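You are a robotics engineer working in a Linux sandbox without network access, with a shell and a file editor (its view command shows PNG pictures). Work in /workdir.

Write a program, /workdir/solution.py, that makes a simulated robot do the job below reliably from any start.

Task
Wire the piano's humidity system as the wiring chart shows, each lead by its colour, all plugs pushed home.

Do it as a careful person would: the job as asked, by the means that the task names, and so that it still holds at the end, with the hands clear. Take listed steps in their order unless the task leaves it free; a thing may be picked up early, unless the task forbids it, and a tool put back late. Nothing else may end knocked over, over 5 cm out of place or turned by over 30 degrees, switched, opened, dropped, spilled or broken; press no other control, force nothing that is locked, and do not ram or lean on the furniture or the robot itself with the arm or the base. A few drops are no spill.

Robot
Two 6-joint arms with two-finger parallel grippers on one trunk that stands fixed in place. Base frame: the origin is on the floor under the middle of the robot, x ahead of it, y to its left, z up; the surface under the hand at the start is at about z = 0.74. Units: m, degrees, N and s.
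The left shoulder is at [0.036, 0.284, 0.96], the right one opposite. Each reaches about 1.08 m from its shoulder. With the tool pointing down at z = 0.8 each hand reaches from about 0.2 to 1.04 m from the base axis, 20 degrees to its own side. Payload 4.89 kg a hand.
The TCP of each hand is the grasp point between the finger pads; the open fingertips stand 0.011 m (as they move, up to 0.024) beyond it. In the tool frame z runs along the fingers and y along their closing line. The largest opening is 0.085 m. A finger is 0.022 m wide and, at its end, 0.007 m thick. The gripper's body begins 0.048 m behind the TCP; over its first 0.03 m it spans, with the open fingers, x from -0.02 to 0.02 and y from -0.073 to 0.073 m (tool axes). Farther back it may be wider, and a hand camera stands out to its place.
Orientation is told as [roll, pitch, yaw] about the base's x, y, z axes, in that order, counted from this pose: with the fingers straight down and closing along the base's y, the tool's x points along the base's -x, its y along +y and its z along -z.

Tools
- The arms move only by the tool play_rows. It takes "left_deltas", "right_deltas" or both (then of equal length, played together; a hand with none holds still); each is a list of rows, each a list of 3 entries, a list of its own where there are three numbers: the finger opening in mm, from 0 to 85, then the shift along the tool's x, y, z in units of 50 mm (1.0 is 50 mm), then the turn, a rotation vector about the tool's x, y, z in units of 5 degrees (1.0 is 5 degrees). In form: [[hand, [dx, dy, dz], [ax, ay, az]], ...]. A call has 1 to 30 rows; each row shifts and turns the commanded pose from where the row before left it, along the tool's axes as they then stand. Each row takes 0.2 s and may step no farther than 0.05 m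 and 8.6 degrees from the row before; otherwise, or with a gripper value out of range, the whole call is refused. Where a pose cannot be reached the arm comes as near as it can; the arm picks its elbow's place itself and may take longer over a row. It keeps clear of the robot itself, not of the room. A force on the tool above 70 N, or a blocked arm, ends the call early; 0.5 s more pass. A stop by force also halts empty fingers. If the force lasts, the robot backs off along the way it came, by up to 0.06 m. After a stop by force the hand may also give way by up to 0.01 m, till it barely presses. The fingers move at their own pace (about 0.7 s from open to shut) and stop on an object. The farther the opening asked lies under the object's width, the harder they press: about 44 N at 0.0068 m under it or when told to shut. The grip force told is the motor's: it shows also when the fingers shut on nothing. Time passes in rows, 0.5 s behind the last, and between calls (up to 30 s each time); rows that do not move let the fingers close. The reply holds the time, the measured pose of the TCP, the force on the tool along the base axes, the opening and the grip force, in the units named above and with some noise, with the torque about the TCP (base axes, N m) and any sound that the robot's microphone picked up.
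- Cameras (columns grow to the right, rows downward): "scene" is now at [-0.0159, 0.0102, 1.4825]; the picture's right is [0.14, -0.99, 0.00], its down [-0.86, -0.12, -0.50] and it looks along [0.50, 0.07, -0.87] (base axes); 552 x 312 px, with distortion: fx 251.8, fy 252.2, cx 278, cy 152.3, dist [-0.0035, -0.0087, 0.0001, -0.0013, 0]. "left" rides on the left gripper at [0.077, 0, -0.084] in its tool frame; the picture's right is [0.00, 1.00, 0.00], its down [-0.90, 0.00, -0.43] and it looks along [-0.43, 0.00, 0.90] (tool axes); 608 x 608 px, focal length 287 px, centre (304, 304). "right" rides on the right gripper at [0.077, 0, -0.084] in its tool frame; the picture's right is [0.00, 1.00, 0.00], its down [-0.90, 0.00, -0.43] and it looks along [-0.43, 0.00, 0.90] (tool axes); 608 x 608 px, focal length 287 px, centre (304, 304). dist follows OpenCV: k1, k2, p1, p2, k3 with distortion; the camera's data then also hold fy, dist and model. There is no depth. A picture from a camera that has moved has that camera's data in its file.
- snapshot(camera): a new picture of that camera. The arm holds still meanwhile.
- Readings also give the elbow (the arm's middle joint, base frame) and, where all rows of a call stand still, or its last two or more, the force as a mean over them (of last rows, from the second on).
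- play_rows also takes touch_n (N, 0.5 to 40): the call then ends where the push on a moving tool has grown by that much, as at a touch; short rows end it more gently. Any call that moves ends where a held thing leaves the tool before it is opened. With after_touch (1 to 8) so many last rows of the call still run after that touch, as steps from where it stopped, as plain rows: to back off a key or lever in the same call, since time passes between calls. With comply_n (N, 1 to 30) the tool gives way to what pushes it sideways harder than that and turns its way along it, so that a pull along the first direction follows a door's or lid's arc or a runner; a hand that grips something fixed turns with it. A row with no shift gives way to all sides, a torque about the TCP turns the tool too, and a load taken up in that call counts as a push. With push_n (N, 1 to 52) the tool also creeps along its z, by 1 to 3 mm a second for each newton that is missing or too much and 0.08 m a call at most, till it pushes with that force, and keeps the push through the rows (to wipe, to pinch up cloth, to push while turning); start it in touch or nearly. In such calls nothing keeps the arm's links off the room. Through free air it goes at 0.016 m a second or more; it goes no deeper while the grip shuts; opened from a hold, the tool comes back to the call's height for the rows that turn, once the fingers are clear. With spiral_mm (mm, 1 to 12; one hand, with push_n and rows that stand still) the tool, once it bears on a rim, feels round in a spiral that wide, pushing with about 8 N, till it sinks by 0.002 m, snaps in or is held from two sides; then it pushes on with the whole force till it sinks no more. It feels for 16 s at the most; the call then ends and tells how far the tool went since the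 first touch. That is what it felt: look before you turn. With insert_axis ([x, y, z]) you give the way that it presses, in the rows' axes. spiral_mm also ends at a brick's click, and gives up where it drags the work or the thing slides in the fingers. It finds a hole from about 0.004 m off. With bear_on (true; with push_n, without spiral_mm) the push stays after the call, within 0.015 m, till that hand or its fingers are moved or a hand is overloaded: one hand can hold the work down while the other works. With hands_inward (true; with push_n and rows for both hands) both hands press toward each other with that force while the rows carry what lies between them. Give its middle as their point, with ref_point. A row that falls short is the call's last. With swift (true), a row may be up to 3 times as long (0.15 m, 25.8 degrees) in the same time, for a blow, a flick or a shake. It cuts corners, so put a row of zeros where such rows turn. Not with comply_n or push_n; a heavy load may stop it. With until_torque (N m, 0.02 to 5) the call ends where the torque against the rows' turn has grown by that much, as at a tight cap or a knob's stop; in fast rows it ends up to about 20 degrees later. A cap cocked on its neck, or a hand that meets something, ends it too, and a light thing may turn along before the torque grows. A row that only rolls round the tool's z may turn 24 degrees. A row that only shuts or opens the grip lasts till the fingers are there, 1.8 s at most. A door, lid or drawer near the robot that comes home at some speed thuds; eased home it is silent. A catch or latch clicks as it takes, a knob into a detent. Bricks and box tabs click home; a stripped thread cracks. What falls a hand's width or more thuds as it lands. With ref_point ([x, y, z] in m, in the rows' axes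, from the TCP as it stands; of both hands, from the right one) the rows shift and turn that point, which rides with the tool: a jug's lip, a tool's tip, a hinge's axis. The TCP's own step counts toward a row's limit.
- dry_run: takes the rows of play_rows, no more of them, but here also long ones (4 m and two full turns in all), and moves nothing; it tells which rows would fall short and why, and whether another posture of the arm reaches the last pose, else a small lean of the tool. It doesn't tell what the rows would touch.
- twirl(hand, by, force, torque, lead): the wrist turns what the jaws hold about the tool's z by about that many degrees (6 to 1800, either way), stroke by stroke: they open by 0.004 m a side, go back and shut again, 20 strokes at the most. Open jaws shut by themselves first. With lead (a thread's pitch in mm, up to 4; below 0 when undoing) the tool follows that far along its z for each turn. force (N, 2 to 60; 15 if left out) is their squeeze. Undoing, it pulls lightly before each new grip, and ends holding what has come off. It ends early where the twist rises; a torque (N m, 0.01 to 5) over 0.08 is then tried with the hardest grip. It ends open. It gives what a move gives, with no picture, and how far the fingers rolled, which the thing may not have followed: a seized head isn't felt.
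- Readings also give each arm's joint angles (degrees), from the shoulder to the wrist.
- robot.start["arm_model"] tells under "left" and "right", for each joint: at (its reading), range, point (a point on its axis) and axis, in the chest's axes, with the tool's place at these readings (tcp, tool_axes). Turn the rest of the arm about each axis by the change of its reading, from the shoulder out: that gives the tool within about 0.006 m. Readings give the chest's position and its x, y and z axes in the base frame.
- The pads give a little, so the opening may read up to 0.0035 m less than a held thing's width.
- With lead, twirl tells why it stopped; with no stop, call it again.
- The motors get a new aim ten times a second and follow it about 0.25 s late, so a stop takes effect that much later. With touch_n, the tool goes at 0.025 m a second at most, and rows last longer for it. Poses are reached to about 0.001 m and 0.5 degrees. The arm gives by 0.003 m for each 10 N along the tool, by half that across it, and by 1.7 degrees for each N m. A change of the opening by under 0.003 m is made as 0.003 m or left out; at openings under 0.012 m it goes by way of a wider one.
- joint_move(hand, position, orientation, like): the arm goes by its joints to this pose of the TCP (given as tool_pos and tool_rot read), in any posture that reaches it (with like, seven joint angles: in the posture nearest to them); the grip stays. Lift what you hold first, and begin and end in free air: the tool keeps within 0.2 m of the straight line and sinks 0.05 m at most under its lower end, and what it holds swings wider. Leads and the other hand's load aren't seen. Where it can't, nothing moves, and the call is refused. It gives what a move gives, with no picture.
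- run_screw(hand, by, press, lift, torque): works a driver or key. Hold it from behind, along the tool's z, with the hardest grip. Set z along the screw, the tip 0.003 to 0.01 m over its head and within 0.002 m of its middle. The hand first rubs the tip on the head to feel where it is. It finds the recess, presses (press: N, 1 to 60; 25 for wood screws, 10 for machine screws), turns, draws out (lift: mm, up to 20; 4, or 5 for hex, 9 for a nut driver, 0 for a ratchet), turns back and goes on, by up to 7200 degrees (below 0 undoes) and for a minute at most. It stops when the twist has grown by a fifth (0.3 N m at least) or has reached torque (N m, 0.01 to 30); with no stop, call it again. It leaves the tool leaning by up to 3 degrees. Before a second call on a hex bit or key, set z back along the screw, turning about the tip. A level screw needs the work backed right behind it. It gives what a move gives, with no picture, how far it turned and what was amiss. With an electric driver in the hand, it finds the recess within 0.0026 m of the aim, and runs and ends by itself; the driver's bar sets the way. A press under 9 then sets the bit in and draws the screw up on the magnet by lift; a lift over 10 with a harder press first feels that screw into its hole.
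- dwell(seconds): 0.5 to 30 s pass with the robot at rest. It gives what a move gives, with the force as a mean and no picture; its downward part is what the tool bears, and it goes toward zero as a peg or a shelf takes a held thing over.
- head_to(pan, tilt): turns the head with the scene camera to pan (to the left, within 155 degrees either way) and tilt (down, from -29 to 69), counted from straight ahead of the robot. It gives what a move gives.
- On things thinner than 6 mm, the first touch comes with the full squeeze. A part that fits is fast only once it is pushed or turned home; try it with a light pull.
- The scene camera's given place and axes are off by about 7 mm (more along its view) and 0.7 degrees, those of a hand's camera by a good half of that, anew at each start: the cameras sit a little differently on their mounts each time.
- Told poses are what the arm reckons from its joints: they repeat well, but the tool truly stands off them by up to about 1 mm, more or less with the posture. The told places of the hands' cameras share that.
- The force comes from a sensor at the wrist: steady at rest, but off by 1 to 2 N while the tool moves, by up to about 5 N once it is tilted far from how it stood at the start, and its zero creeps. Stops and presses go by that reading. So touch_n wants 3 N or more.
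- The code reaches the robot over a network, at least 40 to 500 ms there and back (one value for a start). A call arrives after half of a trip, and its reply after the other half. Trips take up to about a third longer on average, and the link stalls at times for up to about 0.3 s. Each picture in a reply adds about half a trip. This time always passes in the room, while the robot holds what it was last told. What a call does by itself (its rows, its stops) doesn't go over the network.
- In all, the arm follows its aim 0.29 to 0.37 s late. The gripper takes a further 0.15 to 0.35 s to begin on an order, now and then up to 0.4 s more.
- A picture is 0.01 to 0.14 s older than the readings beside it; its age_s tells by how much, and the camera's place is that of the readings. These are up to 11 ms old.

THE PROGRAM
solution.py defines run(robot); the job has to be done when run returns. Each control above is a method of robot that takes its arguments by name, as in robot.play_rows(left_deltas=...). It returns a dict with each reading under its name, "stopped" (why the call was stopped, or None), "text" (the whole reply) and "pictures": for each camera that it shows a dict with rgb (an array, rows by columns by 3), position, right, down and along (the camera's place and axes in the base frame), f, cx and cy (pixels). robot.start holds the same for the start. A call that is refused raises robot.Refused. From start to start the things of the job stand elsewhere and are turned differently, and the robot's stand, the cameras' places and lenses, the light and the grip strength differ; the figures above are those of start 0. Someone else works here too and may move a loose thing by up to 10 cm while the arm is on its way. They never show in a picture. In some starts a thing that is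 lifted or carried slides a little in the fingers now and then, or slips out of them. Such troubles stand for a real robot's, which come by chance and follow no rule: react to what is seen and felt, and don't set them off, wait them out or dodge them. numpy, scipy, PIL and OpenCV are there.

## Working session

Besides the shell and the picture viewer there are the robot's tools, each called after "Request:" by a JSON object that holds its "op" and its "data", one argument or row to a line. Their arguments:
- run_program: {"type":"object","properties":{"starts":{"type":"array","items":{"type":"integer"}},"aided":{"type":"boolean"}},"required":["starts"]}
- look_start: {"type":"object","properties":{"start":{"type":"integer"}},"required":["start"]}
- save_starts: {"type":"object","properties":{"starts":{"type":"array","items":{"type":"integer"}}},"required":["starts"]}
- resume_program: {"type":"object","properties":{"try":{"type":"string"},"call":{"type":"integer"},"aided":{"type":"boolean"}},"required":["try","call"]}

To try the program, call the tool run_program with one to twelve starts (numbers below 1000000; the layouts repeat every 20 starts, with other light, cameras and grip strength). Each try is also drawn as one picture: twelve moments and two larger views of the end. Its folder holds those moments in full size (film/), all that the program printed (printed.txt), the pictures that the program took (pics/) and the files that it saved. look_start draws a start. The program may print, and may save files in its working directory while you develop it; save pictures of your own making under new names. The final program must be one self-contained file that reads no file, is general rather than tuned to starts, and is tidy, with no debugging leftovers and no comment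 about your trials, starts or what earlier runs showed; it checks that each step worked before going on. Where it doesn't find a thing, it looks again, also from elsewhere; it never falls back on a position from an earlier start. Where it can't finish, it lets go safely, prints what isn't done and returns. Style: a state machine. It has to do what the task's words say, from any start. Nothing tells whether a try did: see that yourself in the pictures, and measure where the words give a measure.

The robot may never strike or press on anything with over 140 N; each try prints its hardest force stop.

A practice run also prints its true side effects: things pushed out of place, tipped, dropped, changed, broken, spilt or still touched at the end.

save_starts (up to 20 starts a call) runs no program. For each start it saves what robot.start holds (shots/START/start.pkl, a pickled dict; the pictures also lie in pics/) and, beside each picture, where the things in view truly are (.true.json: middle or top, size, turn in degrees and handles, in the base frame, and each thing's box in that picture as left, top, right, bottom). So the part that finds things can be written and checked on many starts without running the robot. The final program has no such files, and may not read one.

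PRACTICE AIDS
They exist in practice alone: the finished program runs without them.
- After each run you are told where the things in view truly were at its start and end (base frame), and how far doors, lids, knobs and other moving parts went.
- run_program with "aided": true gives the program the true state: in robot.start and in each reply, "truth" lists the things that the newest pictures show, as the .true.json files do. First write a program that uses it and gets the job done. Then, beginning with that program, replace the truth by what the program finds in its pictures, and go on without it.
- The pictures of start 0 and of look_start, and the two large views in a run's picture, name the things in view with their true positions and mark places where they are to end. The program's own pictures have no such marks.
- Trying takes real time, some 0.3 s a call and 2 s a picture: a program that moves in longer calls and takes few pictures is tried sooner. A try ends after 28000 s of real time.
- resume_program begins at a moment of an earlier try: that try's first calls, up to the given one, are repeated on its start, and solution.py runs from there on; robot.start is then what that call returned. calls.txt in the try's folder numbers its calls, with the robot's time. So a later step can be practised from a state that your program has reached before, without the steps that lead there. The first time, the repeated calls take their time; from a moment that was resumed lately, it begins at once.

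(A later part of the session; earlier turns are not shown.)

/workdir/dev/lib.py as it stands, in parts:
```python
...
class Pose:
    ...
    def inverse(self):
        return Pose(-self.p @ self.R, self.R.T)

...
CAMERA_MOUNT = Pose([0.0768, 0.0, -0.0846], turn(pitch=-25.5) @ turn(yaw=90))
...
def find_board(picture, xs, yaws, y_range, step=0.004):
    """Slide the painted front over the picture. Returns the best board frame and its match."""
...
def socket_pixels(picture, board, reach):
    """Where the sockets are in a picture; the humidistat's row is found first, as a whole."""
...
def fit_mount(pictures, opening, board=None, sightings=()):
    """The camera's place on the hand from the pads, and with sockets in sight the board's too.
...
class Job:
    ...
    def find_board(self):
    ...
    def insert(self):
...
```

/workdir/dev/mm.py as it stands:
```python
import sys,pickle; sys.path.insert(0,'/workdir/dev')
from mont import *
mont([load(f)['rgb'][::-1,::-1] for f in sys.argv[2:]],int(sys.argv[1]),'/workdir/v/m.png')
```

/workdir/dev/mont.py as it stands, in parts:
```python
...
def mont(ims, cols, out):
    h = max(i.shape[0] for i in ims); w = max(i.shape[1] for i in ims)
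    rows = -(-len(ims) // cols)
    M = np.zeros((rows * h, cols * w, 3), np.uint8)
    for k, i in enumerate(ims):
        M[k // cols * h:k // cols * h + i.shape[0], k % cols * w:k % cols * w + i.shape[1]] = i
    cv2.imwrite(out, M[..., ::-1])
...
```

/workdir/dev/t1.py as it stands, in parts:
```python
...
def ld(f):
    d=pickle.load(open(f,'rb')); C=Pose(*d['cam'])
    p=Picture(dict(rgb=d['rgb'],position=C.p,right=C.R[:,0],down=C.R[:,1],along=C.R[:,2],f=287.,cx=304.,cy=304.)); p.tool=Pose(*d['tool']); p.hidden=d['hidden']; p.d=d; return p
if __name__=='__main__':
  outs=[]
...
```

View /workdir/runs/012_start0/film.png

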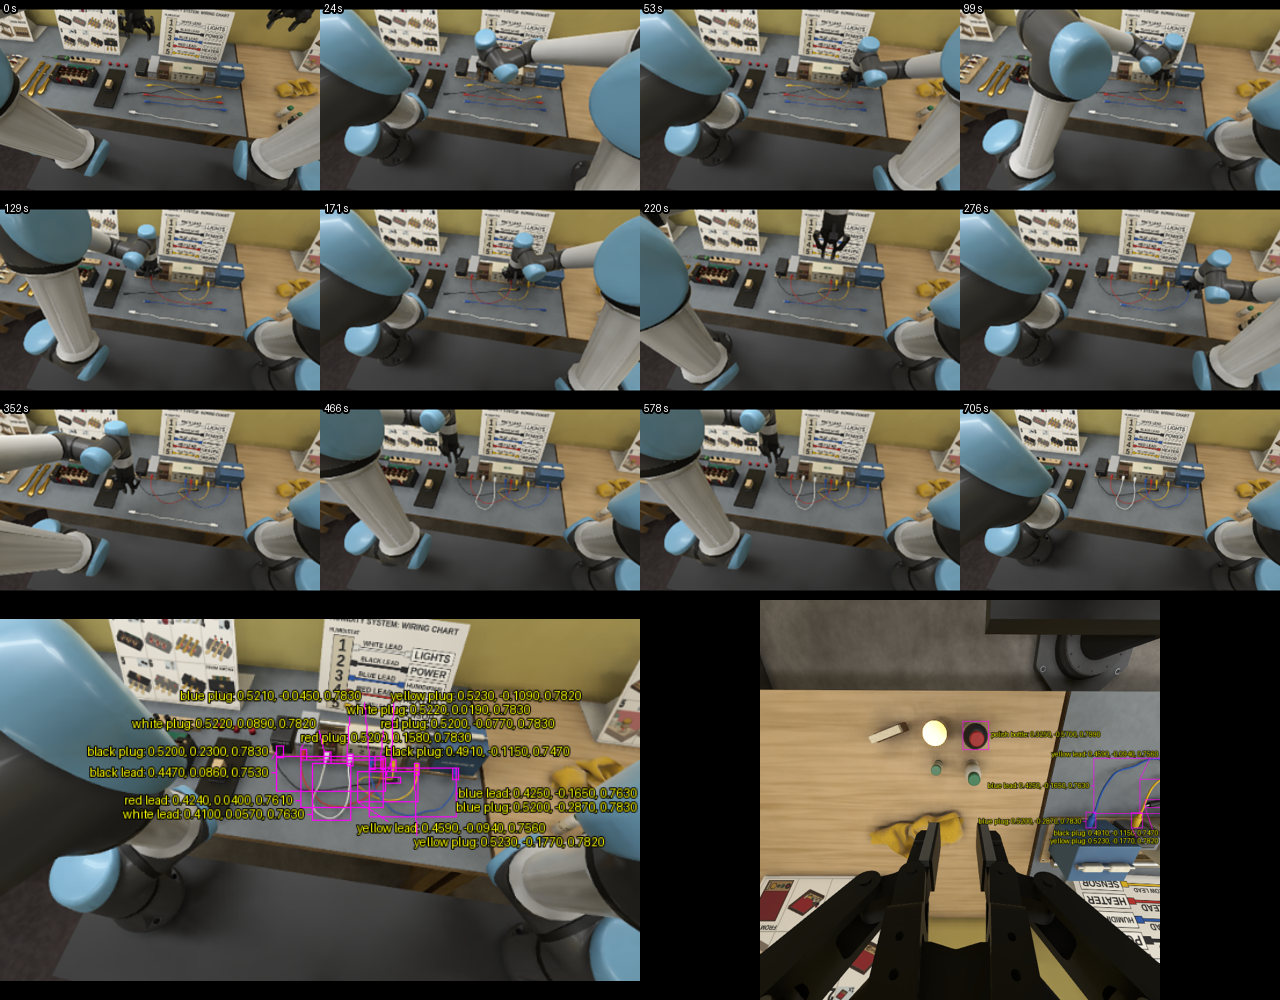

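```bash
cd /workdir; cat > dev/lg.sh <<'EOF'
#!/bin/bash
# compact log
sed -e "s/the commanded pose is now the measured one//; s/stopped in row [0-9]* (\(left\|right\) hand): //; s/it sank and bears again, or is held from two sides;/SANK/; s/the \(left\|right\) tool went since the first touch: //; s/ (cpu [0-9.]*)//; s/array//" "$1" | grep -v "let_go => SURVEY" | cut -c1-${2:-200}
EOF
chmod +x dev/lg.sh; dev/lg.sh runs/012_start4/log.txt | awk 'NR>30' | head -130
```

```text
[163s c72 #22] survey => INSPECT red -> HEATER (-87.0 212.0 7.0 y90 p-0.0)
   fit #23 (-87.1 211.4 7.0 y91 p0.0) q1.00 d (0.4 0.1 -0.0 y1 p0.0)
[167s c75 #23] inspect => REACH left body op26 cost 0.00 cov False low 2.4
   fit #24 (-87.5 211.3 6.8 y92 p-1.2) q1.00 d (-0.1 0.4 -0.2 y0 p-1.3)
[179s c80 #24] reach => CARRY left body op26 cost 0.00 cov False low 2.0 w14.1 off [-0.3  0.1  0.2] F [0.5 0.1 0.1]
   fit #25 (-92.8 203.4 41.6 y1 p-0.2) q1.00 d (0.0 0.0 0.1 y0 p-0.1)
[184s c82 #25] carry => INSERT  w14.1 F [ 0.6 -0.2  0.4] at [-100.  203.   62.]
   socket [ 0.  -0.1  0.3]
   ! 195.3 ['[0.0139, -0.0001, -0.0002]', 'heard: snap', 'SANK '] (([-2.1, -0.7, -0.6]), 0.0141)
   plug at (-8.4 202.8 40.9 y0 p9.0) socket y 203.0
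[195s c86 #26] insert => LET_GO 
[202s c90 #27] survey => INSPECT red -> 4 (-120.0 -151.0 7.0 y-78 p-0.0)
   fit #28 (-120.8 -148.9 7.0 y-78 p0.0) q0.89 d (-1.2 -0.6 -0.0 y0 p0.0)
[212s c94 #28] inspect => REACH right cord op18 cost 4.20 cov True low 0.0
[223s c98 #29] reach => SHIFT right cord op18 cost 4.20 cov True low 0.0 w2.7 off [0.2 0.2 0. ] F [-0.2  0.3  0.7]
[228s c100 #29] shift => LET_GO  w2.7 F [0.2 0.3 0.3] at [-114.  -58.   27.]
[236s c104 #30] survey => INSPECT red -> 4 (-103.0 -100.0 7.0 y-72 p-0.0)
   fit #31 (-103.8 -99.9 7.0 y-74 p0.0) q1.00 d (-0.3 -0.7 -0.0 y-2 p0.0)
[240s c107 #31] inspect => REACH right body op26 cost 0.00 cov False low 2.4
   fit #32 (-103.7 -99.9 7.0 y-74 p-0.1) q1.00 d (-0.0 0.0 0.0 y-0 p-0.1)
[252s c112 #32] reach => CARRY right body op26 cost 0.00 cov False low 2.4 w14.1 off [ 0.2 -0.5 -0.1] F [0.4 1.  0.4]
   fit #33 (-92.6 -32.4 41.7 y-1 p0.6) q1.00 d (-0.0 -0.0 -0.4 y-0 p0.6)
[260s c114 #33] carry => INSERT  w14.1 F [0.2 1.  0.5] at [-99. -32.  63.]
   socket [ 0.  -0.3  0.1]
   ! 271.1 ['[0.012, 0.0, -0.0005]', 'heard: snap', 'SANK '] (([-5.6, -0.5,  1.2]), 0.0141)
   plug at (-9.7 -32.2 40.9 y-0 p6.9) socket y -32.0
[271s c118 #34] insert => LET_GO 
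[278s c122 #35] survey => INSPECT blue -> HUMIDIFIER (-50.0 -198.0 7.0 y-78 p-0.0)
   fit #36 (-50.6 -196.3 6.9 y-77 p0.0) q1.00 d (-0.8 -0.4 -0.1 y1 p0.0)
[282s c125 #36] inspect => REACH right ends op40 cost 2.03 cov False low 8.9
   fit #37 (-50.6 -196.2 6.9 y-77 p-0.0) q0.99 d (-0.1 0.1 -0.0 y0 p-0.0)
[293s c130 #37] reach => SHIFT right ends op40 cost 2.03 cov False low 8.9 w25.8 off [0.5 0.  0.8] F [0.1 1.1 3.1]
[298s c132 #37] shift => LET_GO  w25.8 F [0.9 1.2 0.7] at [ -90. -208.   34.]
[306s c136 #38] survey => INSPECT blue -> HUMIDIFIER (-86.0 -207.0 7.0 y-78 p-0.0)
   fit #39 (-85.7 -206.8 6.9 y-78 p0.0) q1.00 d (0.8 0.1 -0.1 y0 p0.0)
[310s c139 #39] inspect => REACH right body op26 cost 0.00 cov False low 2.4
   fit #40 (-85.8 -206.9 6.8 y-78 p0.0) q1.00 d (0.1 -0.1 -0.2 y0 p0.0)
[321s c144 #40] reach => CARRY right body op26 cost 0.00 cov False low 2.2 w14.1 off [ 0.9 -0.2  0.4] F [0.3 0.5 0.1]
   fit #41 (-92.1 -241.8 41.7 y-1 p1.2) q1.00 d (0.2 -0.0 -0.5 y-1 p1.1)
[326s c146 #41] carry => INSERT  w14.1 F [0.2 1.1 0.7] at [ -99. -242.   63.]
   socket [ 0.  -0.5  0.4]
   ! 339.2 ['[0.0117, -0.0004, 0.0001]', 'heard: snap', 'SANK '] (([-3.7,  1.1, -0.8]), 0.0141)
   plug at (-9.3 -242.4 41.2 y-0 p7.0) socket y -241.79999999999998
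[339s c150 #42] insert => LET_GO 
[347s c154 #43] survey => INSPECT blue -> 3 (-20.0 -265.0 7.0 y-6 p-0.0)
   fit #44 (-11.8 -237.7 7.0 y0 p-0.0) q0.42 d (8.0 2.2 0.0 y6 p-0.0)
   FAIL in inspect line 938 blue None
[351s c156 #44] inspect => SURVEY 
[355s c158 #45] survey => INSPECT blue -> 3 (-20.0 -265.0 7.0 y-6 p-0.0)
   fit #46 (-13.1 -237.4 7.0 y0 p-0.0) q0.38 d (6.7 2.3 0.0 y6 p-0.0)
   FAIL in inspect line 938 blue None
[359s c160 #46] inspect => SURVEY 
[363s c162 #47] survey => INSPECT blue -> 3 (-20.0 -265.0 7.0 y-6 p-0.0)
   fit #48 (-11.2 -238.1 7.1 y-1 p-0.0) q0.58 d (8.6 1.8 0.1 y5 p-0.0)
[368s c165 #48] inspect => REACH right cord op18 cost 4.32 cov False low 0.0
[377s c169 #49] reach => SHIFT right cord op18 cost 4.32 cov False low 0.0 w3.0 off [-0.7 -0.2 -0.6] F [-0.6  0.3  0.1]
   ! 379.9 ['heard: pop', "the force on the tool changed by as much as was asked; the commanded pose now lies on the row's line, as far along as the tool got"] (([-0. ,  0.2,  0.3]), 0.003)
   FAIL in shift line 986 blue cord
[380s c171 #49] shift => LET_GO  w3.0 F [-0.   0.2  0.3] at [ -69. -236.   34.]
[388s c175 #50] survey => INSPECT blue -> 3 (-23.0 -273.0 7.0 y-24 p-0.0)
   fit #51 (-24.0 -273.0 7.0 y-24 p0.0) q1.00 d (-0.9 -0.4 -0.0 y-0 p0.0)
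[392s c178 #51] inspect => REACH right cord op18 cost 4.42 cov False low 0.0
[402s c182 #52] reach => SHIFT right cord op18 cost 4.42 cov False low 0.0 w3.0 off [ 0.5 -0.3 -0.7] F [0.4 2.  0.5]
[407s c184 #52] shift => LET_GO  w3.0 F [1.  2.1 0.5] at [-128. -271.   27.]
[415s c188 #53] survey => INSPECT blue -> 3 (-88.0 -298.0 7.0 y-30 p-0.0)
   fit #54 (-88.9 -298.3 6.9 y-30 p0.0) q1.00 d (0.2 -0.2 -0.1 y0 p0.0)
[420s c191 #54] inspect => REACH right body op26 cost 0.00 cov False low 2.4
   fit #55 (-88.7 -298.2 7.0 y-30 p-0.4) q1.00 d (0.1 0.2 0.0 y0 p-0.4)
[430s c196 #55] reach => CARRY right body op26 cost 0.00 cov False low 2.3 w14.1 off [ 0.4 -0.1 -0.2] F [0.5 0.8 0.3]
   fit #56 (-91.5 0.2 40.4 y-0 p1.6) q1.00 d (0.7 0.0 -0.5 y-0 p1.5)
[448s c198 #56] carry => INSERT  w14.1 F [0.8 0.6 0.1] at [-99.   0.  62.]
   socket [ 0.  -0.2 -0.1]
   ! 465.7 ['[0.0133, 0.0009, 0.0024]', 'heard: snap', 'SANK '] (([-1.7, -0.9, -0.7]), 0.0141)
   plug at (-8.4 0.1 43.4 y-0 p7.4) socket y 0.0
[466s c202 #57] insert => LET_GO 
[472s c206 #58] survey => INSPECT black -> POWER (-202.0 253.0 7.0 y90 p-0.0)
   fit #59 (-201.4 252.3 7.0 y89 p-0.0) q1.00 d (-0.7 -0.6 -0.0 y-1 p-0.0)
[481s c210 #59] inspect => REACH left body op26 cost 0.00 cov False low 2.4
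   fit #60 (-201.5 252.3 6.7 y89 p-1.3) q1.00 d (-0.0 0.1 -0.3 y0 p-1.3)
[493s c215 #60] reach => CARRY left body op26 cost 0.00 cov False low 1.8 w14.1 off [-0.   0.1  0.6] F [0.3 0.1 0.2]
   fit #61 (-93.0 275.0 41.6 y0 p0.7) q1.00 d (-0.1 -0.0 -0.5 y0 p0.6)
[498s c217 #61] carry => INSERT  w14.1 F [-0.1  0.1  0.4] at [-100.  275.   63.]
   socket [ 0.  -0.2  0. ]
   ! 514.9 ['[0.0158, -0.0005, -0.0011]', 'heard: snap', 'SANK '] (([-3.9,  0.8,  0.5]), 0.0141)
   plug at (-6.9 275.1 40.7 y-0 p9.9) socket y 275.0
[515s c221 #62] insert => LET_GO 
[522s c225 #63] survey => INSPECT black -> 2 (-207.0 -59.0 7.0 y-102 p-0.0)
   fit #64 (-207.3 -60.8 7.0 y-99 p-0.0) q0.87 d (-1.1 -0.4 -0.0 y-3 p-0.0)
[531s c229 #64] inspect => REACH right body op26 cost 0.31 cov False low 4.0
   fit #65 (-207.3 -60.8 6.8 y-98 p0.2) q0.86 d (0.0 0.1 -0.2 y0 p0.2)
[543s c234 #65] reach => CARRY right body op26 cost 0.34 cov False low 4.0 w14.1 off [ 0.6  0.4 -0.5] F [-0.   0.5  0.2]
   fit #66 (-91.7 31.6 41.9 y-1 p1.0) q0.97 d (0.9 -0.1 0.1 y-1 p1.0)
[554s c236 #66] carry => INSERT  w14.1 F [0.3 1.2 0.5] at [-99.  32.  64.]
   socket [ 0.   0.1 -0.3]
   ! 577.6 ['[0.0077, 0.0068, 0.0081]', 'the held thing left the tool; '] (([0.3, 0.9, 0.2]), 0.0)
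   plug at (-12.5 37.9 49.6 y-0 p0.2) socket y 32.0
   FAIL in insert line 1021 black body
[578s c240 #67] insert => LET_GO 
[584s c244 #68] survey => INSPECT white -> LIGHTS (-213.0 167.0 7.0 y90 p-0.0)
   fit #69 (-212.3 162.7 7.0 y88 p-0.0) q1.00 d (-0.5 1.3 -0.0 y4 p-0.0)
[594s c248 #69] inspect => REACH left body op26 cost 0.00 cov False low 2.4
   fit #70 (-212.5 162.3 7.2 y88 p0.0) q1.00 d (-0.4 0.1 0.2 y0 p0.0)
[605s c253 #70] reach => CARRY left body op26 cost 0.00 cov False low 2.6 w16.0 off [-0.   0.7  0.1] F [-0.   0.1  0.4]
   fit #71 (-92.5 133.8 41.4 y0 p0.9) q0.63 d (0.5 -0.0 -0.6 y0 p1.1)
[610s c255 #71] carry => INSERT  w16.0 F [-0.4 -0.1  0.2] at [-100.  134.   63.]
   socket [ 0.   0.  -0.1]
   ! 621.6 ['[0.014, -0.0002, 0.0011]', 'heard: snap', 'SANK '] (([-4.8,  0.2,  0.7]), 0.016)
   plug at (-10.1 133.7 41.9 y0 p8.8) socket y 134.0
[622s c259 #72] insert => LET_GO 
[628s c263 #73] survey => INSPECT white -> 1 (-225.0 -194.0 7.0 y-102 p-0.0)
   fit #74 (-222.8 -192.5 7.0 y-98 p-0.0) q1.00 d (-2.4 -1.1 -0.0 y-2 p-0.0)
[638s c267 #74] inspect => REACH right body op26 cost 0.00 cov False low 2.4
   fit #75 (-223.2 -192.2 7.6 y-98 p0.4) q1.00 d (-0.3 -0.4 0.6 y0 p0.4)
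[649s c272 #75] reach => CARRY right body op26 cost 0.00 cov False low 3.1 w16.0 off [0.3 0.2 0.1] F [ 0.1  0.2 -0.2]
   fit #76 (-91.7 64.5 41.4 y-0 p0.7) q0.69 d (0.5 0.0 -0.2 y-0 p0.8)
[666s c274 #76] carry => INSERT  w16.0 F [-0.   0.8  0. ] at [-99.  64.  62.]
   socket [ 0.   0.1 -0.1]
   ! 677.7 ['[0.0144, 0.0002, 0.0011]', 'heard: snap', 'SANK '] (([-2.9, -0.2,  0.9]), 0.016)
   plug at (-10.7 64.0 42.4 y-0 p8.9) socket y 64.0
[678s c278 #77] insert => LET_GO 
[684s c282 #78] survey => INSPECT black -> 2 (-21.0 297.0 7.0 y6 p-0.0)
   fit #79 (-13.6 270.8 7.0 y-3 p-0.0) q0.42 d (7.4 -1.2 0.0 y-3 p-0.0)
   FAIL in inspect line 938 black None
[693s c285 #79] inspect => SURVEY 
[697s c287 #80] survey => INSPECT black -> 2 (-21.0 298.0 7.0 y6 p-0.0)
   fit #81 (-13.6 270.8 7.0 y-2 p-0.0) q0.38 d (7.4 -1.2 0.0 y-2 p-0.0)
   FAIL in inspect line 938 black None
[701s c289 #81] inspect => SURVEY 
[705s c291 #82] survey => INSPECT black -> 2 (-21.0 299.0 7.0 y6 p-0.0)
   fit #83 (-14.0 270.5 7.0 y-3 p-0.0) q0.38 d (7.0 -1.5 0.0 y-3 p-0.0)
```

```bash
cd /workdir; for s in 3 5 7; do echo == $s; dev/lg.sh runs/012_start$s/log.txt | grep -E "^   !|plug at|FAIL|shift|ends|cord" ; done
```

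```text
== 3
[44s c24 #10] inspect => REACH right ends op40 cost 2.01 cov False low 9.0
[54s c29 #11] reach => SHIFT right ends op40 cost 2.01 cov False low 8.2 w26.0 off [0.3 0.2 1.2] F [0.1 1.1 3. ]
[61s c31 #11] shift => LET_GO  w26.0 F [-0.6  0.4  0.8] at [-130. -207.   35.]
   ! 100.7 ['[0.0159, 0.0003, -0.0003]', 'heard: snap', 'SANK '] (([-1.1, -0.4,  0.8]), 0.0136)
   plug at (-9.7 -131.7 41.3 y-0 p7.4) socket y -132.0
   ! 156.8 ['[0.0155, 0.0, 0.0004]', 'heard: snap', 'SANK '] (([-4.2,  0.8,  0.4]), 0.0136)
   plug at (-9.4 -64.0 40.9 y0 p7.5) socket y -64.0
   ! 199.3 ['[0.0121, 0.0004, 0.0001]', 'heard: snap', 'SANK '] (([-5.7, -0.9,  1.3]), 0.0139)
   plug at (-9.1 -242.3 40.9 y-0 p6.7) socket y -241.79999999999998
   ! 248.9 ['[0.013, -0.0001, 0.0004]', 'heard: snap', 'SANK '] (([-2.2, -0.7, -0.8]), 0.0139)
   plug at (-9.3 0.1 41.0 y0 p8.5) socket y 0.0
   ! 289.2 ['[0.0155, -0.0001, 0.0005]', 'heard: snap', 'SANK '] (([-2.7, -0.1, -0.1]), 0.0139)
   plug at (-7.8 202.9 41.2 y0 p9.7) socket y 203.0
[306s c132 #38] inspect => REACH right cord op18 cost 4.20 cov True low 0.0
[317s c136 #39] reach => SHIFT right cord op18 cost 4.20 cov True low 0.0 w2.8 off [ 0.3 -0.   0.2] F [-0.   1.4  0.2]
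[322s c138 #39] shift => LET_GO  w2.8 F [ 0.5  0.5 -0.1] at [-94. -57.  27.]
   ! 373.2 ['[0.0131, -0.0005, 0.0015]', 'heard: snap', 'SANK '] (([-2.8, -1.1, -2.5]), 0.0136)
   plug at (-9.8 -32.5 42.8 y-0 p7.6) socket y -32.0
   ! 411.0 ['[0.0143, -0.0001, 0.0013]', 'heard: snap', 'SANK '] (([-2.4,  0.2,  0.6]), 0.0161)
   plug at (-11.0 134.0 42.8 y0 p9.3) socket y 134.0
   ! 466.3 ['[0.0139, 0.0003, 0.0013]', 'heard: snap', 'SANK '] (([-2.1,  0.5, -0.3]), 0.0161)
   plug at (-11.1 64.0 42.4 y-0 p8.2) socket y 64.0
   ! 510.6 ['[0.0168, -0.0005, -0.0007]', 'heard: snap', 'SANK '] (([-2. ,  0. ,  0.6]), 0.0139)
   plug at (-6.4 274.4 41.0 y0 p10.1) socket y 275.0
   ! 554.8 ['[0.0128, -0.0002, -0.0001]', 'heard: snap', 'SANK '] (([-3.4,  0. , -0.2]), 0.0136)
   plug at (-10.0 32.1 41.2 y-0 p8.5) socket y 32.0
== 5
[34s c24 #10] inspect => REACH right ends op40 cost 2.01 cov False low 8.9
[41s c29 #11] reach => SHIFT right ends op40 cost 2.01 cov False low 9.1 w26.0 off [0.3 0.1 0.5] F [-0.2 -1.5  2. ]
[46s c31 #11] shift => LET_GO  w26.0 F [-0.1 -0.8  0. ] at [ -90. -255.   35.]
   ! 78.6 ['[0.0157, 0.0002, 0.0004]', 'heard: snap', 'SANK '] (([-4.3, -0.5, -0.5]), 0.014)
   plug at (-9.3 -132.0 41.1 y-0 p8.2) socket y -132.0
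[94s c57 #18] inspect => REACH left ends op40 cost 2.25 cov False low 6.9
[101s c62 #19] reach => SHIFT left ends op40 cost 2.25 cov False low 7.4 w26.0 off [0.5 0.2 0.6] F [-0.5 -0.2  2.9]
[106s c64 #19] shift => LET_GO  w26.0 F [-0.4 -0.3  1.1] at [-93. 191.  35.]
   ! 149.0 ['[0.0149, -0.0004, 0.0]', 'heard: snap', 'SANK '] (([-2.6,  0.3,  1.1]), 0.014)
   plug at (-9.9 -63.9 41.6 y0 p7.4) socket y -64.0
   ! 180.6 ['[0.015, -0.0002, 0.0]', 'heard: snap', 'SANK '] (([-1.2, -0.8,  0.6]), 0.014)
   plug at (-8.4 203.0 41.4 y0 p9.6) socket y 203.0
[195s c108 #31] inspect => REACH right cord op18 cost 4.20 cov True low 0.0
[203s c112 #32] reach => SHIFT right cord op18 cost 4.20 cov True low 0.0 w2.8 off [ 0.  -0.1  0. ] F [ 0.1 -0.2  0.4]
[207s c114 #32] shift => LET_GO  w2.8 F [-0.5 -0.6  0.4] at [-105.  -58.   27.]
   ! 253.1 ['[0.0125, -0.0004, 0.0011]', 'heard: snap', 'SANK '] (([-6.8,  0.2,  2.4]), 0.014)
   plug at (-9.1 -32.2 42.5 y-0 p6.7) socket y -32.0
   ! 284.6 ['[0.0149, -0.0003, -0.0004]', 'heard: snap', 'SANK '] (([ 0.7, -0.2, -0.5]), 0.014)
   plug at (-7.5 274.7 40.6 y0 p9.5) socket y 275.0
   ! 323.1 ['[0.0135, 0.0001, 0.0011]', 'heard: snap', 'SANK '] (([-1.2, -0.1,  0.6]), 0.014)
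   plug at (-8.4 32.1 42.4 y-0 p6.6) socket y 32.0
   ! 358.6 ['[0.0123, 0.0, 0.0005]', 'heard: snap', 'SANK '] (([-2.9, -0.6,  0.5]), 0.014)
   plug at (-9.4 -241.9 41.6 y-0 p7.0) socket y -241.79999999999998
   ! 401.7 ['[0.0127, -0.0002, 0.0003]', 'heard: snap', 'SANK '] (([-4.5, -0.4,  0.2]), 0.014)
   plug at (-9.7 0.1 41.4 y0 p7.8) socket y 0.0
   ! 432.0 ['[0.0137, -0.0002, 0.0013]', 'heard: snap', 'SANK '] (([-2.7,  1.2,  0.2]), 0.016)
   plug at (-10.1 133.7 41.8 y0 p8.9) socket y 134.0
   ! 479.5 ['[0.0139, 0.0003, 0.0012]', 'heard: snap', 'SANK '] (([-2.9, -0.5, -0.5]), 0.016)
   plug at (-9.9 63.9 42.1 y-0 p8.9) socket y 64.0
== 7
[40s c24 #10] inspect => REACH right ends op40 cost 2.04 cov False low 8.9
[49s c29 #11] reach => SHIFT right ends op40 cost 2.04 cov False low 9.2 w25.5 off [-0.3  0.2  0.7] F [-0.9  0.3  1.8]
[55s c31 #11] shift => LET_GO  w25.5 F [-0.7  0.   0.2] at [ -91. -108.   35.]
   ! 94.5 ['[0.0097, -0.0002, 0.0022]', 'heard: snap', 'SANK '] (([-2.3,  0.7, -0.2]), 0.0141)
   plug at (-12.5 -32.4 43.2 y1 p6.3) socket y -32.0
   ! 139.7 ['[0.0114, -0.0002, 0.0003]', 'heard: snap', 'SANK '] (([-2.1,  0.7,  0. ]), 0.0135)
   plug at (-11.2 202.9 41.7 y0 p9.2) socket y 203.0
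[155s c76 #23] inspect => REACH right ends op40 cost 2.00 cov False low 8.9
[164s c81 #24] reach => SHIFT right ends op40 cost 2.00 cov False low 8.6 w26.1 off [ 0.4 -0.3  0.6] F [-0.8  0.1  1. ]
[169s c83 #24] shift => LET_GO  w26.1 F [-0.4  0.5  0.3] at [ -90. -212.   34.]
   ! 205.7 ['[0.0143, 0.0001, 0.0013]', 'heard: snap', 'SANK '] (([-3.1, -0.5,  0.7]), 0.0141)
   plug at (-11.6 -132.0 41.6 y-0 p9.2) socket y -132.0
[221s c109 #31] inspect => REACH left cord op18 cost 4.42 cov False low 0.0
[230s c113 #32] reach => SHIFT left cord op18 cost 4.42 cov False low 0.0 w2.7 off [-0.6  0.1 -0.4] F [ 0.7 -0.6  0.1]
[235s c115 #32] shift => LET_GO  w2.7 F [ 0.9 -1.4  0.1] at [-120.  107.   27.]
   ! 280.1 ['[0.0141, 0.0001, 0.0004]', 'heard: snap', 'SANK '] (([-1.8, -1. ,  0.5]), 0.0141)
   plug at (-11.0 -64.1 41.8 y-0 p8.6) socket y -64.0
   ! 319.8 ['[0.0115, 0.0, 0.0009]', 'heard: snap', 'SANK '] (([-2.1, -0.5, -0.7]), 0.0141)
   plug at (-11.1 -242.0 41.4 y-0 p8.7) socket y -241.79999999999998
   ! 378.6 ['[0.0041, 0.0016, 0.0038]'] (([ -6. , -11.9,  -5.9]), 0.0141)
   plug at (-15.6 1.2 45.5 y-2 p0.6) socket y 0.0
   ! 394.2 ['[0.0079, -0.0002, 0.0066]', 'SANK '] (([-0.9, -0.2,  0.6]), 0.0135)
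   plug at (-15.0 0.0 47.4 y-0 p9.4) socket y 0.0
   FAIL in insert line 1023 blue body
   ! 450.6 ['[0.0121, -0.0001, -0.001]', 'heard: snap', 'SANK '] (([-1. , -0.9,  0.6]), 0.0135)
   plug at (-11.2 0.2 39.8 y0 p9.3) socket y 0.0
   ! 486.1 ['[0.0113, -0.0001, 0.0014]', 'heard: snap', 'SANK '] (([-3. ,  0.5,  0.1]), 0.0135)
   plug at (-11.2 275.0 42.4 y1 p9.4) socket y 275.0
   ! 534.6 ['[0.0117, 0.0, 0.0016]', 'heard: snap', 'SANK '] (([-2.8,  0.2,  0.6]), 0.0141)
   plug at (-11.6 32.0 42.4 y0 p9.5) socket y 32.0
   ! 573.6 ['[0.0112, -0.0002, 0.002]', 'heard: snap', 'SANK '] (([-3. , -1. ,  1.6]), 0.0159)
   plug at (-11.1 133.6 42.5 y-0 p5.1) socket y 134.0
   ! 624.9 ['[0.0103, 0.0003, 0.0019]', 'heard: snap', 'SANK '] (([-3.7, -0.3,  2.1]), 0.0159)
   plug at (-11.7 64.1 43.3 y-0 p4.3) socket y 64.0
```

```bash
cd /workdir; cat dev/mont.py; ls runs/012_start1 | head -30; cat > dev/sh.py <<'EOF'
import sys,glob; sys.path.insert(0,'/workdir/dev')
from t1 import *
# usage: sh.py cols run:start:n ...   (optionally :crop)
def get(run,start,n): return ld(glob.glob(f'/workdir/runs/{int(run):03d}_start{start}/{int(n):03d}_*.pkl')[0])
if __name__=='__main__':
    outs=[]
    for a in sys.argv[2:]:
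        t=a.split(':'); p=get(*t[:3]); im=p.rgb[::-1,::-1]
        if len(t)>3:
            x,y,w=map(int,t[3].split(',')); im=cv2.resize(im[y:y+w,x:x+w],(608,608),interpolation=cv2.INTER_CUBIC)
        im=np.ascontiguousarray((255*(np.clip(im,0,255)/255)**0.8).astype(np.uint8)); cv2.putText(im,a,(5,15),0,0.5,(255,255,0),1); outs.append(im)
    mont(outs,int(sys.argv[1]),'/workdir/v/m.png')
EOF
python dev/sh.py 2 12:1:5 12:1:6 12:1:7 12:1:8
```

```text
import sys, pickle, numpy as np, cv2
def load(f):
    d = pickle.load(open(f, 'rb'))
    return list(d['pictures'].values())[0] if 'pictures' in d else d
def mont(ims, cols, out):
    h = max(i.shape[0] for i in ims); w = max(i.shape[1] for i in ims)
    rows = -(-len(ims) // cols)
    M = np.zeros((rows * h, cols * w, 3), np.uint8)
    for k, i in enumerate(ims):
        M[k // cols * h:k // cols * h + i.shape[0], k % cols * w:k % cols * w + i.shape[1]] = i
    cv2.imwrite(out, M[..., ::-1])
if __name__ == '__main__':
    mont([load(f)['rgb'][::-1, ::-1] for f in sys.argv[3:]], int(sys.argv[2]), sys.argv[1])
001_calibrate_None.pkl
002_calibrate_None.pkl
003_calibrate_None.pkl
004_calibrate_None.pkl
005_calibrate_None.pkl
006_calibrate_None.pkl
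007_calibrate_None.pkl
008_calibrate_None.pkl
009_calibrate_None.pkl
010_calibrate_None.pkl
011_calibrate_None.pkl
012_calibrate_None.pkl
013_calibrate_None.pkl
014_calibrate_None.pkl
015_calibrate_None.pkl
016_calibrate_None.pkl
calls.txt
film
film.png
log.txt
pics
printed.txt
solution.py
```

View /workdir/v/m.png

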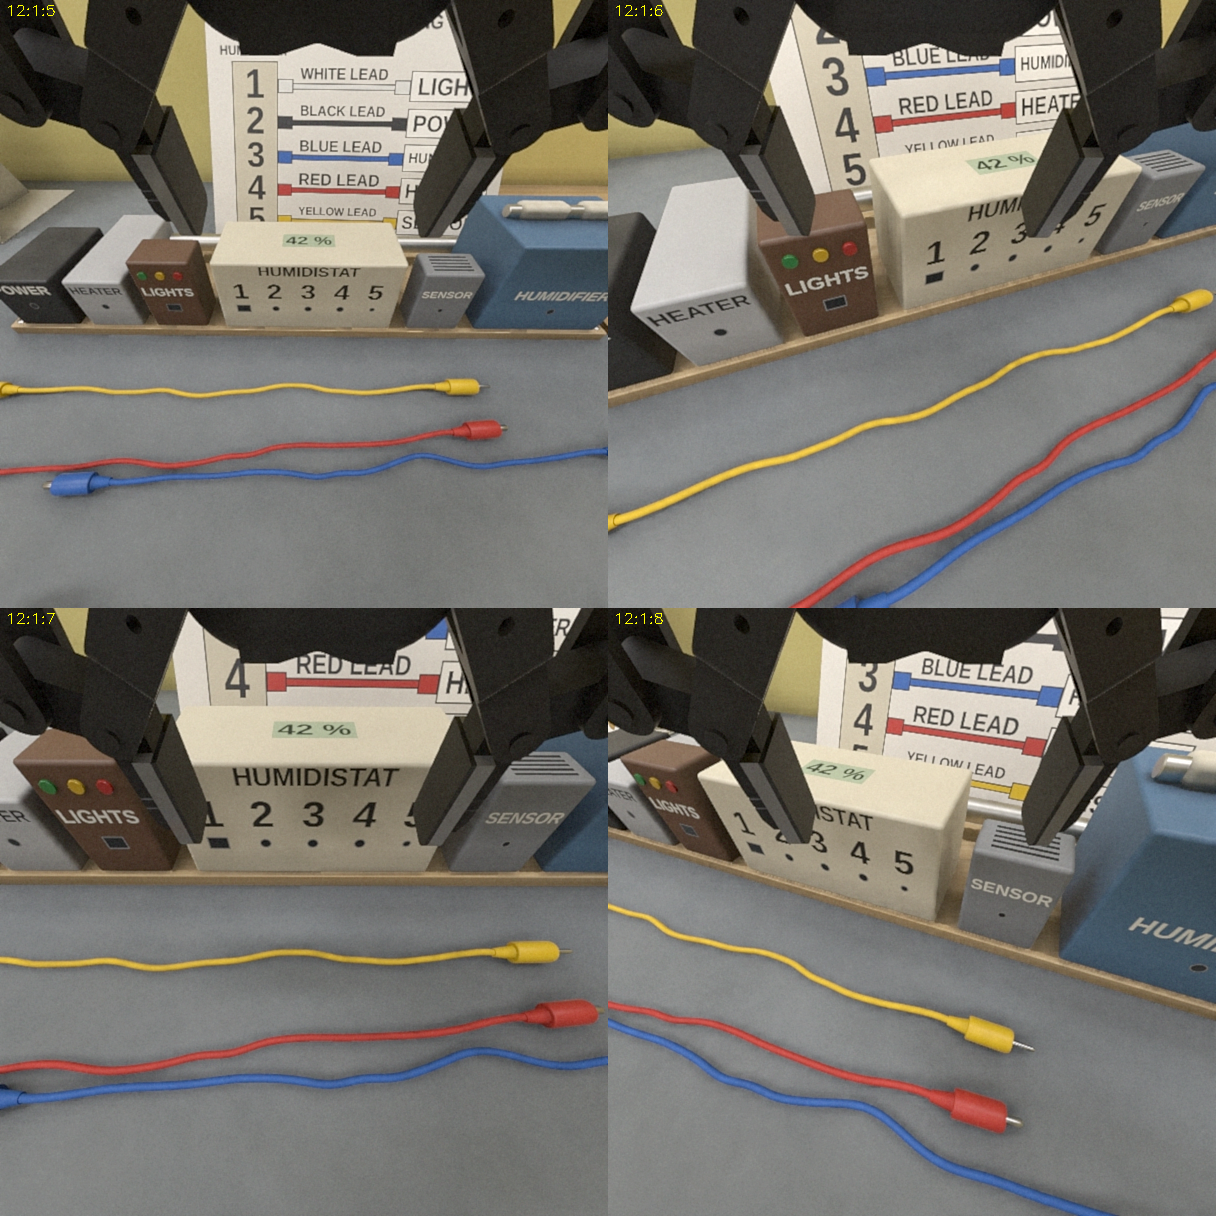

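```bash
cd /workdir; cat > dev/t11.py <<'EOF'
from sh import *
import lib
for first in (1,5,9,13):
    ps=[get(12,1,n) for n in range(first,first+4)]
    board,m=find_board(ps[0],0.635+np.arange(-0.05,0.05,0.003),[0],(0.05,0.15),0.003)
    print(first,board.p,m)
    for p in ps: p.camera=p.tool@CAMERA_MOUNT
    mount,_,mis=fit_mount(ps,0.0851); d=CAMERA_MOUNT.inverse()@mount; print(' pads',d.p.round(4),Rotation.from_matrix(d.R).as_rotvec(degrees=True).round(2),mis)
    for reach in (0.016,0.004):
        for p in ps: p.camera=p.tool@mount
        s=[socket_pixels(p,board,reach) for p in ps]; print('  ',[list(x) for x in s])
        mount,board,mis=fit_mount(ps,0.0851,board,s); d=CAMERA_MOUNT.inverse()@mount; print('  ',board.p.round(4),d.p.round(4),Rotation.from_matrix(d.R).as_rotvec(degrees=True).round(2),mis)
EOF
cd dev; python t11.py
```

```text
1 [0.639 0.11  0.74 ] 0.8584287762641907
 pads [-0.0021 -0.0014  0.0014] [-0.07  0.19  0.29] 0.052654926392970036
   [['HEATER', 'LIGHTS', '1', '2', '3', '4', '5', 'SENSOR'], ['LIGHTS', '1', '2', '3', '5', 'SENSOR'], ['HEATER', 'LIGHTS', '1', '2', '3', '4', 'SENSOR'], ['1', '3', '4', '5', 'SENSOR']]
   [0.6365 0.1049 0.7404] [-0.0021 -0.0014  0.0014] [-0.08  0.19  0.28] 0.13129172278874535
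   [['HEATER', 'LIGHTS', '1', '2', '3', '4', '5', 'SENSOR', 'HUMIDIFIER'], ['HEATER', 'LIGHTS', '1', '2', '3', '5', 'SENSOR'], ['HEATER', 'LIGHTS', '1', '2', '3', '4', 'SENSOR'], ['HEATER', 'LIGHTS', '1', '3', '4', '5', 'SENSOR', 'HUMIDIFIER']]
   [0.6365 0.1049 0.7404] [-0.0021 -0.0014  0.0014] [-0.08  0.18  0.3 ] 0.13479029859513503
5 [0.645 0.104 0.74 ] 0.844020426273346
 pads [ 0.0021 -0.0046  0.0031] [ 0.48  0.09 -0.43] 0.05062012840707364
   [['2', '3', '4', '5'], ['1', '2'], ['2', '3', '4'], ['3', '4', '5']]
   [0.6358 0.1033 0.7403] [ 0.0022 -0.0045  0.003 ] [ 0.55  0.08 -0.43] 0.05505341213116641
   [['POWER', 'HEATER', 'LIGHTS', '1', '2', '3', '4', '5', 'SENSOR', 'HUMIDIFIER'], ['HEATER', 'LIGHTS', '1', '2', '5', 'SENSOR'], ['HEATER', 'LIGHTS', '1', '2', '3', '4', 'SENSOR'], ['HEATER', 'LIGHTS', '1', '3', '4', '5', 'SENSOR', 'HUMIDIFIER']]
   [0.6358 0.1033 0.7405] [ 0.0022 -0.0047  0.0031] [ 0.45  0.05 -0.43] 0.0806740843676721
9 [0.648 0.104 0.74 ] 0.865650475025177
 pads [ 0.0021 -0.0044  0.003 ] [ 0.67  0.12 -0.43] 0.04654076205947594
   [['3', '4', '5'], ['2', '3'], ['2', '3', '4'], ['4', '5']]
   [0.6357 0.1032 0.7404] [ 0.002  -0.0046  0.0031] [ 0.52  0.13 -0.44] 0.06071519371522527
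   [['POWER', 'HEATER', 'LIGHTS', '1', '2', '3', '4', '5', 'SENSOR', 'HUMIDIFIER'], ['HEATER', 'LIGHTS', '1', '2', '3', 'SENSOR'], ['HEATER', 'LIGHTS', '1', '2', '3', '4', 'SENSOR'], ['HEATER', '3', '4', '5', 'SENSOR', 'HUMIDIFIER']]
   [0.6357 0.1031 0.7405] [ 0.0022 -0.0047  0.0031] [ 0.48  0.07 -0.43] 0.08726735615580594
13 [0.645 0.104 0.74 ] 0.8338321447372437
 pads [ 0.002  -0.0046  0.0031] [ 0.51  0.14 -0.45] 0.056302775443747385
   [['2', '3', '4', '5'], ['2', '3', '4'], ['2', '3', '4'], ['2', '3', '4']]
   [0.6358 0.1032 0.7403] [ 0.0021 -0.0047  0.0031] [ 0.47  0.09 -0.43] 0.061221637337050105
   [['HEATER', 'LIGHTS', '1', '2', '3', '4', '5', 'SENSOR', 'HUMIDIFIER'], ['HEATER', 'LIGHTS', '1', '2', '3', '4', '5', 'SENSOR'], ['LIGHTS', '2', '3', '4', 'SENSOR'], ['LIGHTS', '1', '2', '3', '4', '5', 'SENSOR', 'HUMIDIFIER']]
   [0.6359 0.1032 0.7404] [ 0.0022 -0.0048  0.0032] [ 0.42  0.05 -0.44] 0.06943395088790907
```

```bash
cd /workdir; ls runs/012_start7/*insert_blue*; python dev/sh.py 2 12:4:67:130,80,340 12:4:68:180,100,300 12:7:43:130,80,340 12:7:44:130,80,340
```

```text
runs/012_start7/042_insert_blue.pkl
runs/012_start7/047_insert_blue.pkl
runs/012_start7/048_insert_blue.pkl
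runs/012_start7/053_insert_blue.pkl
```

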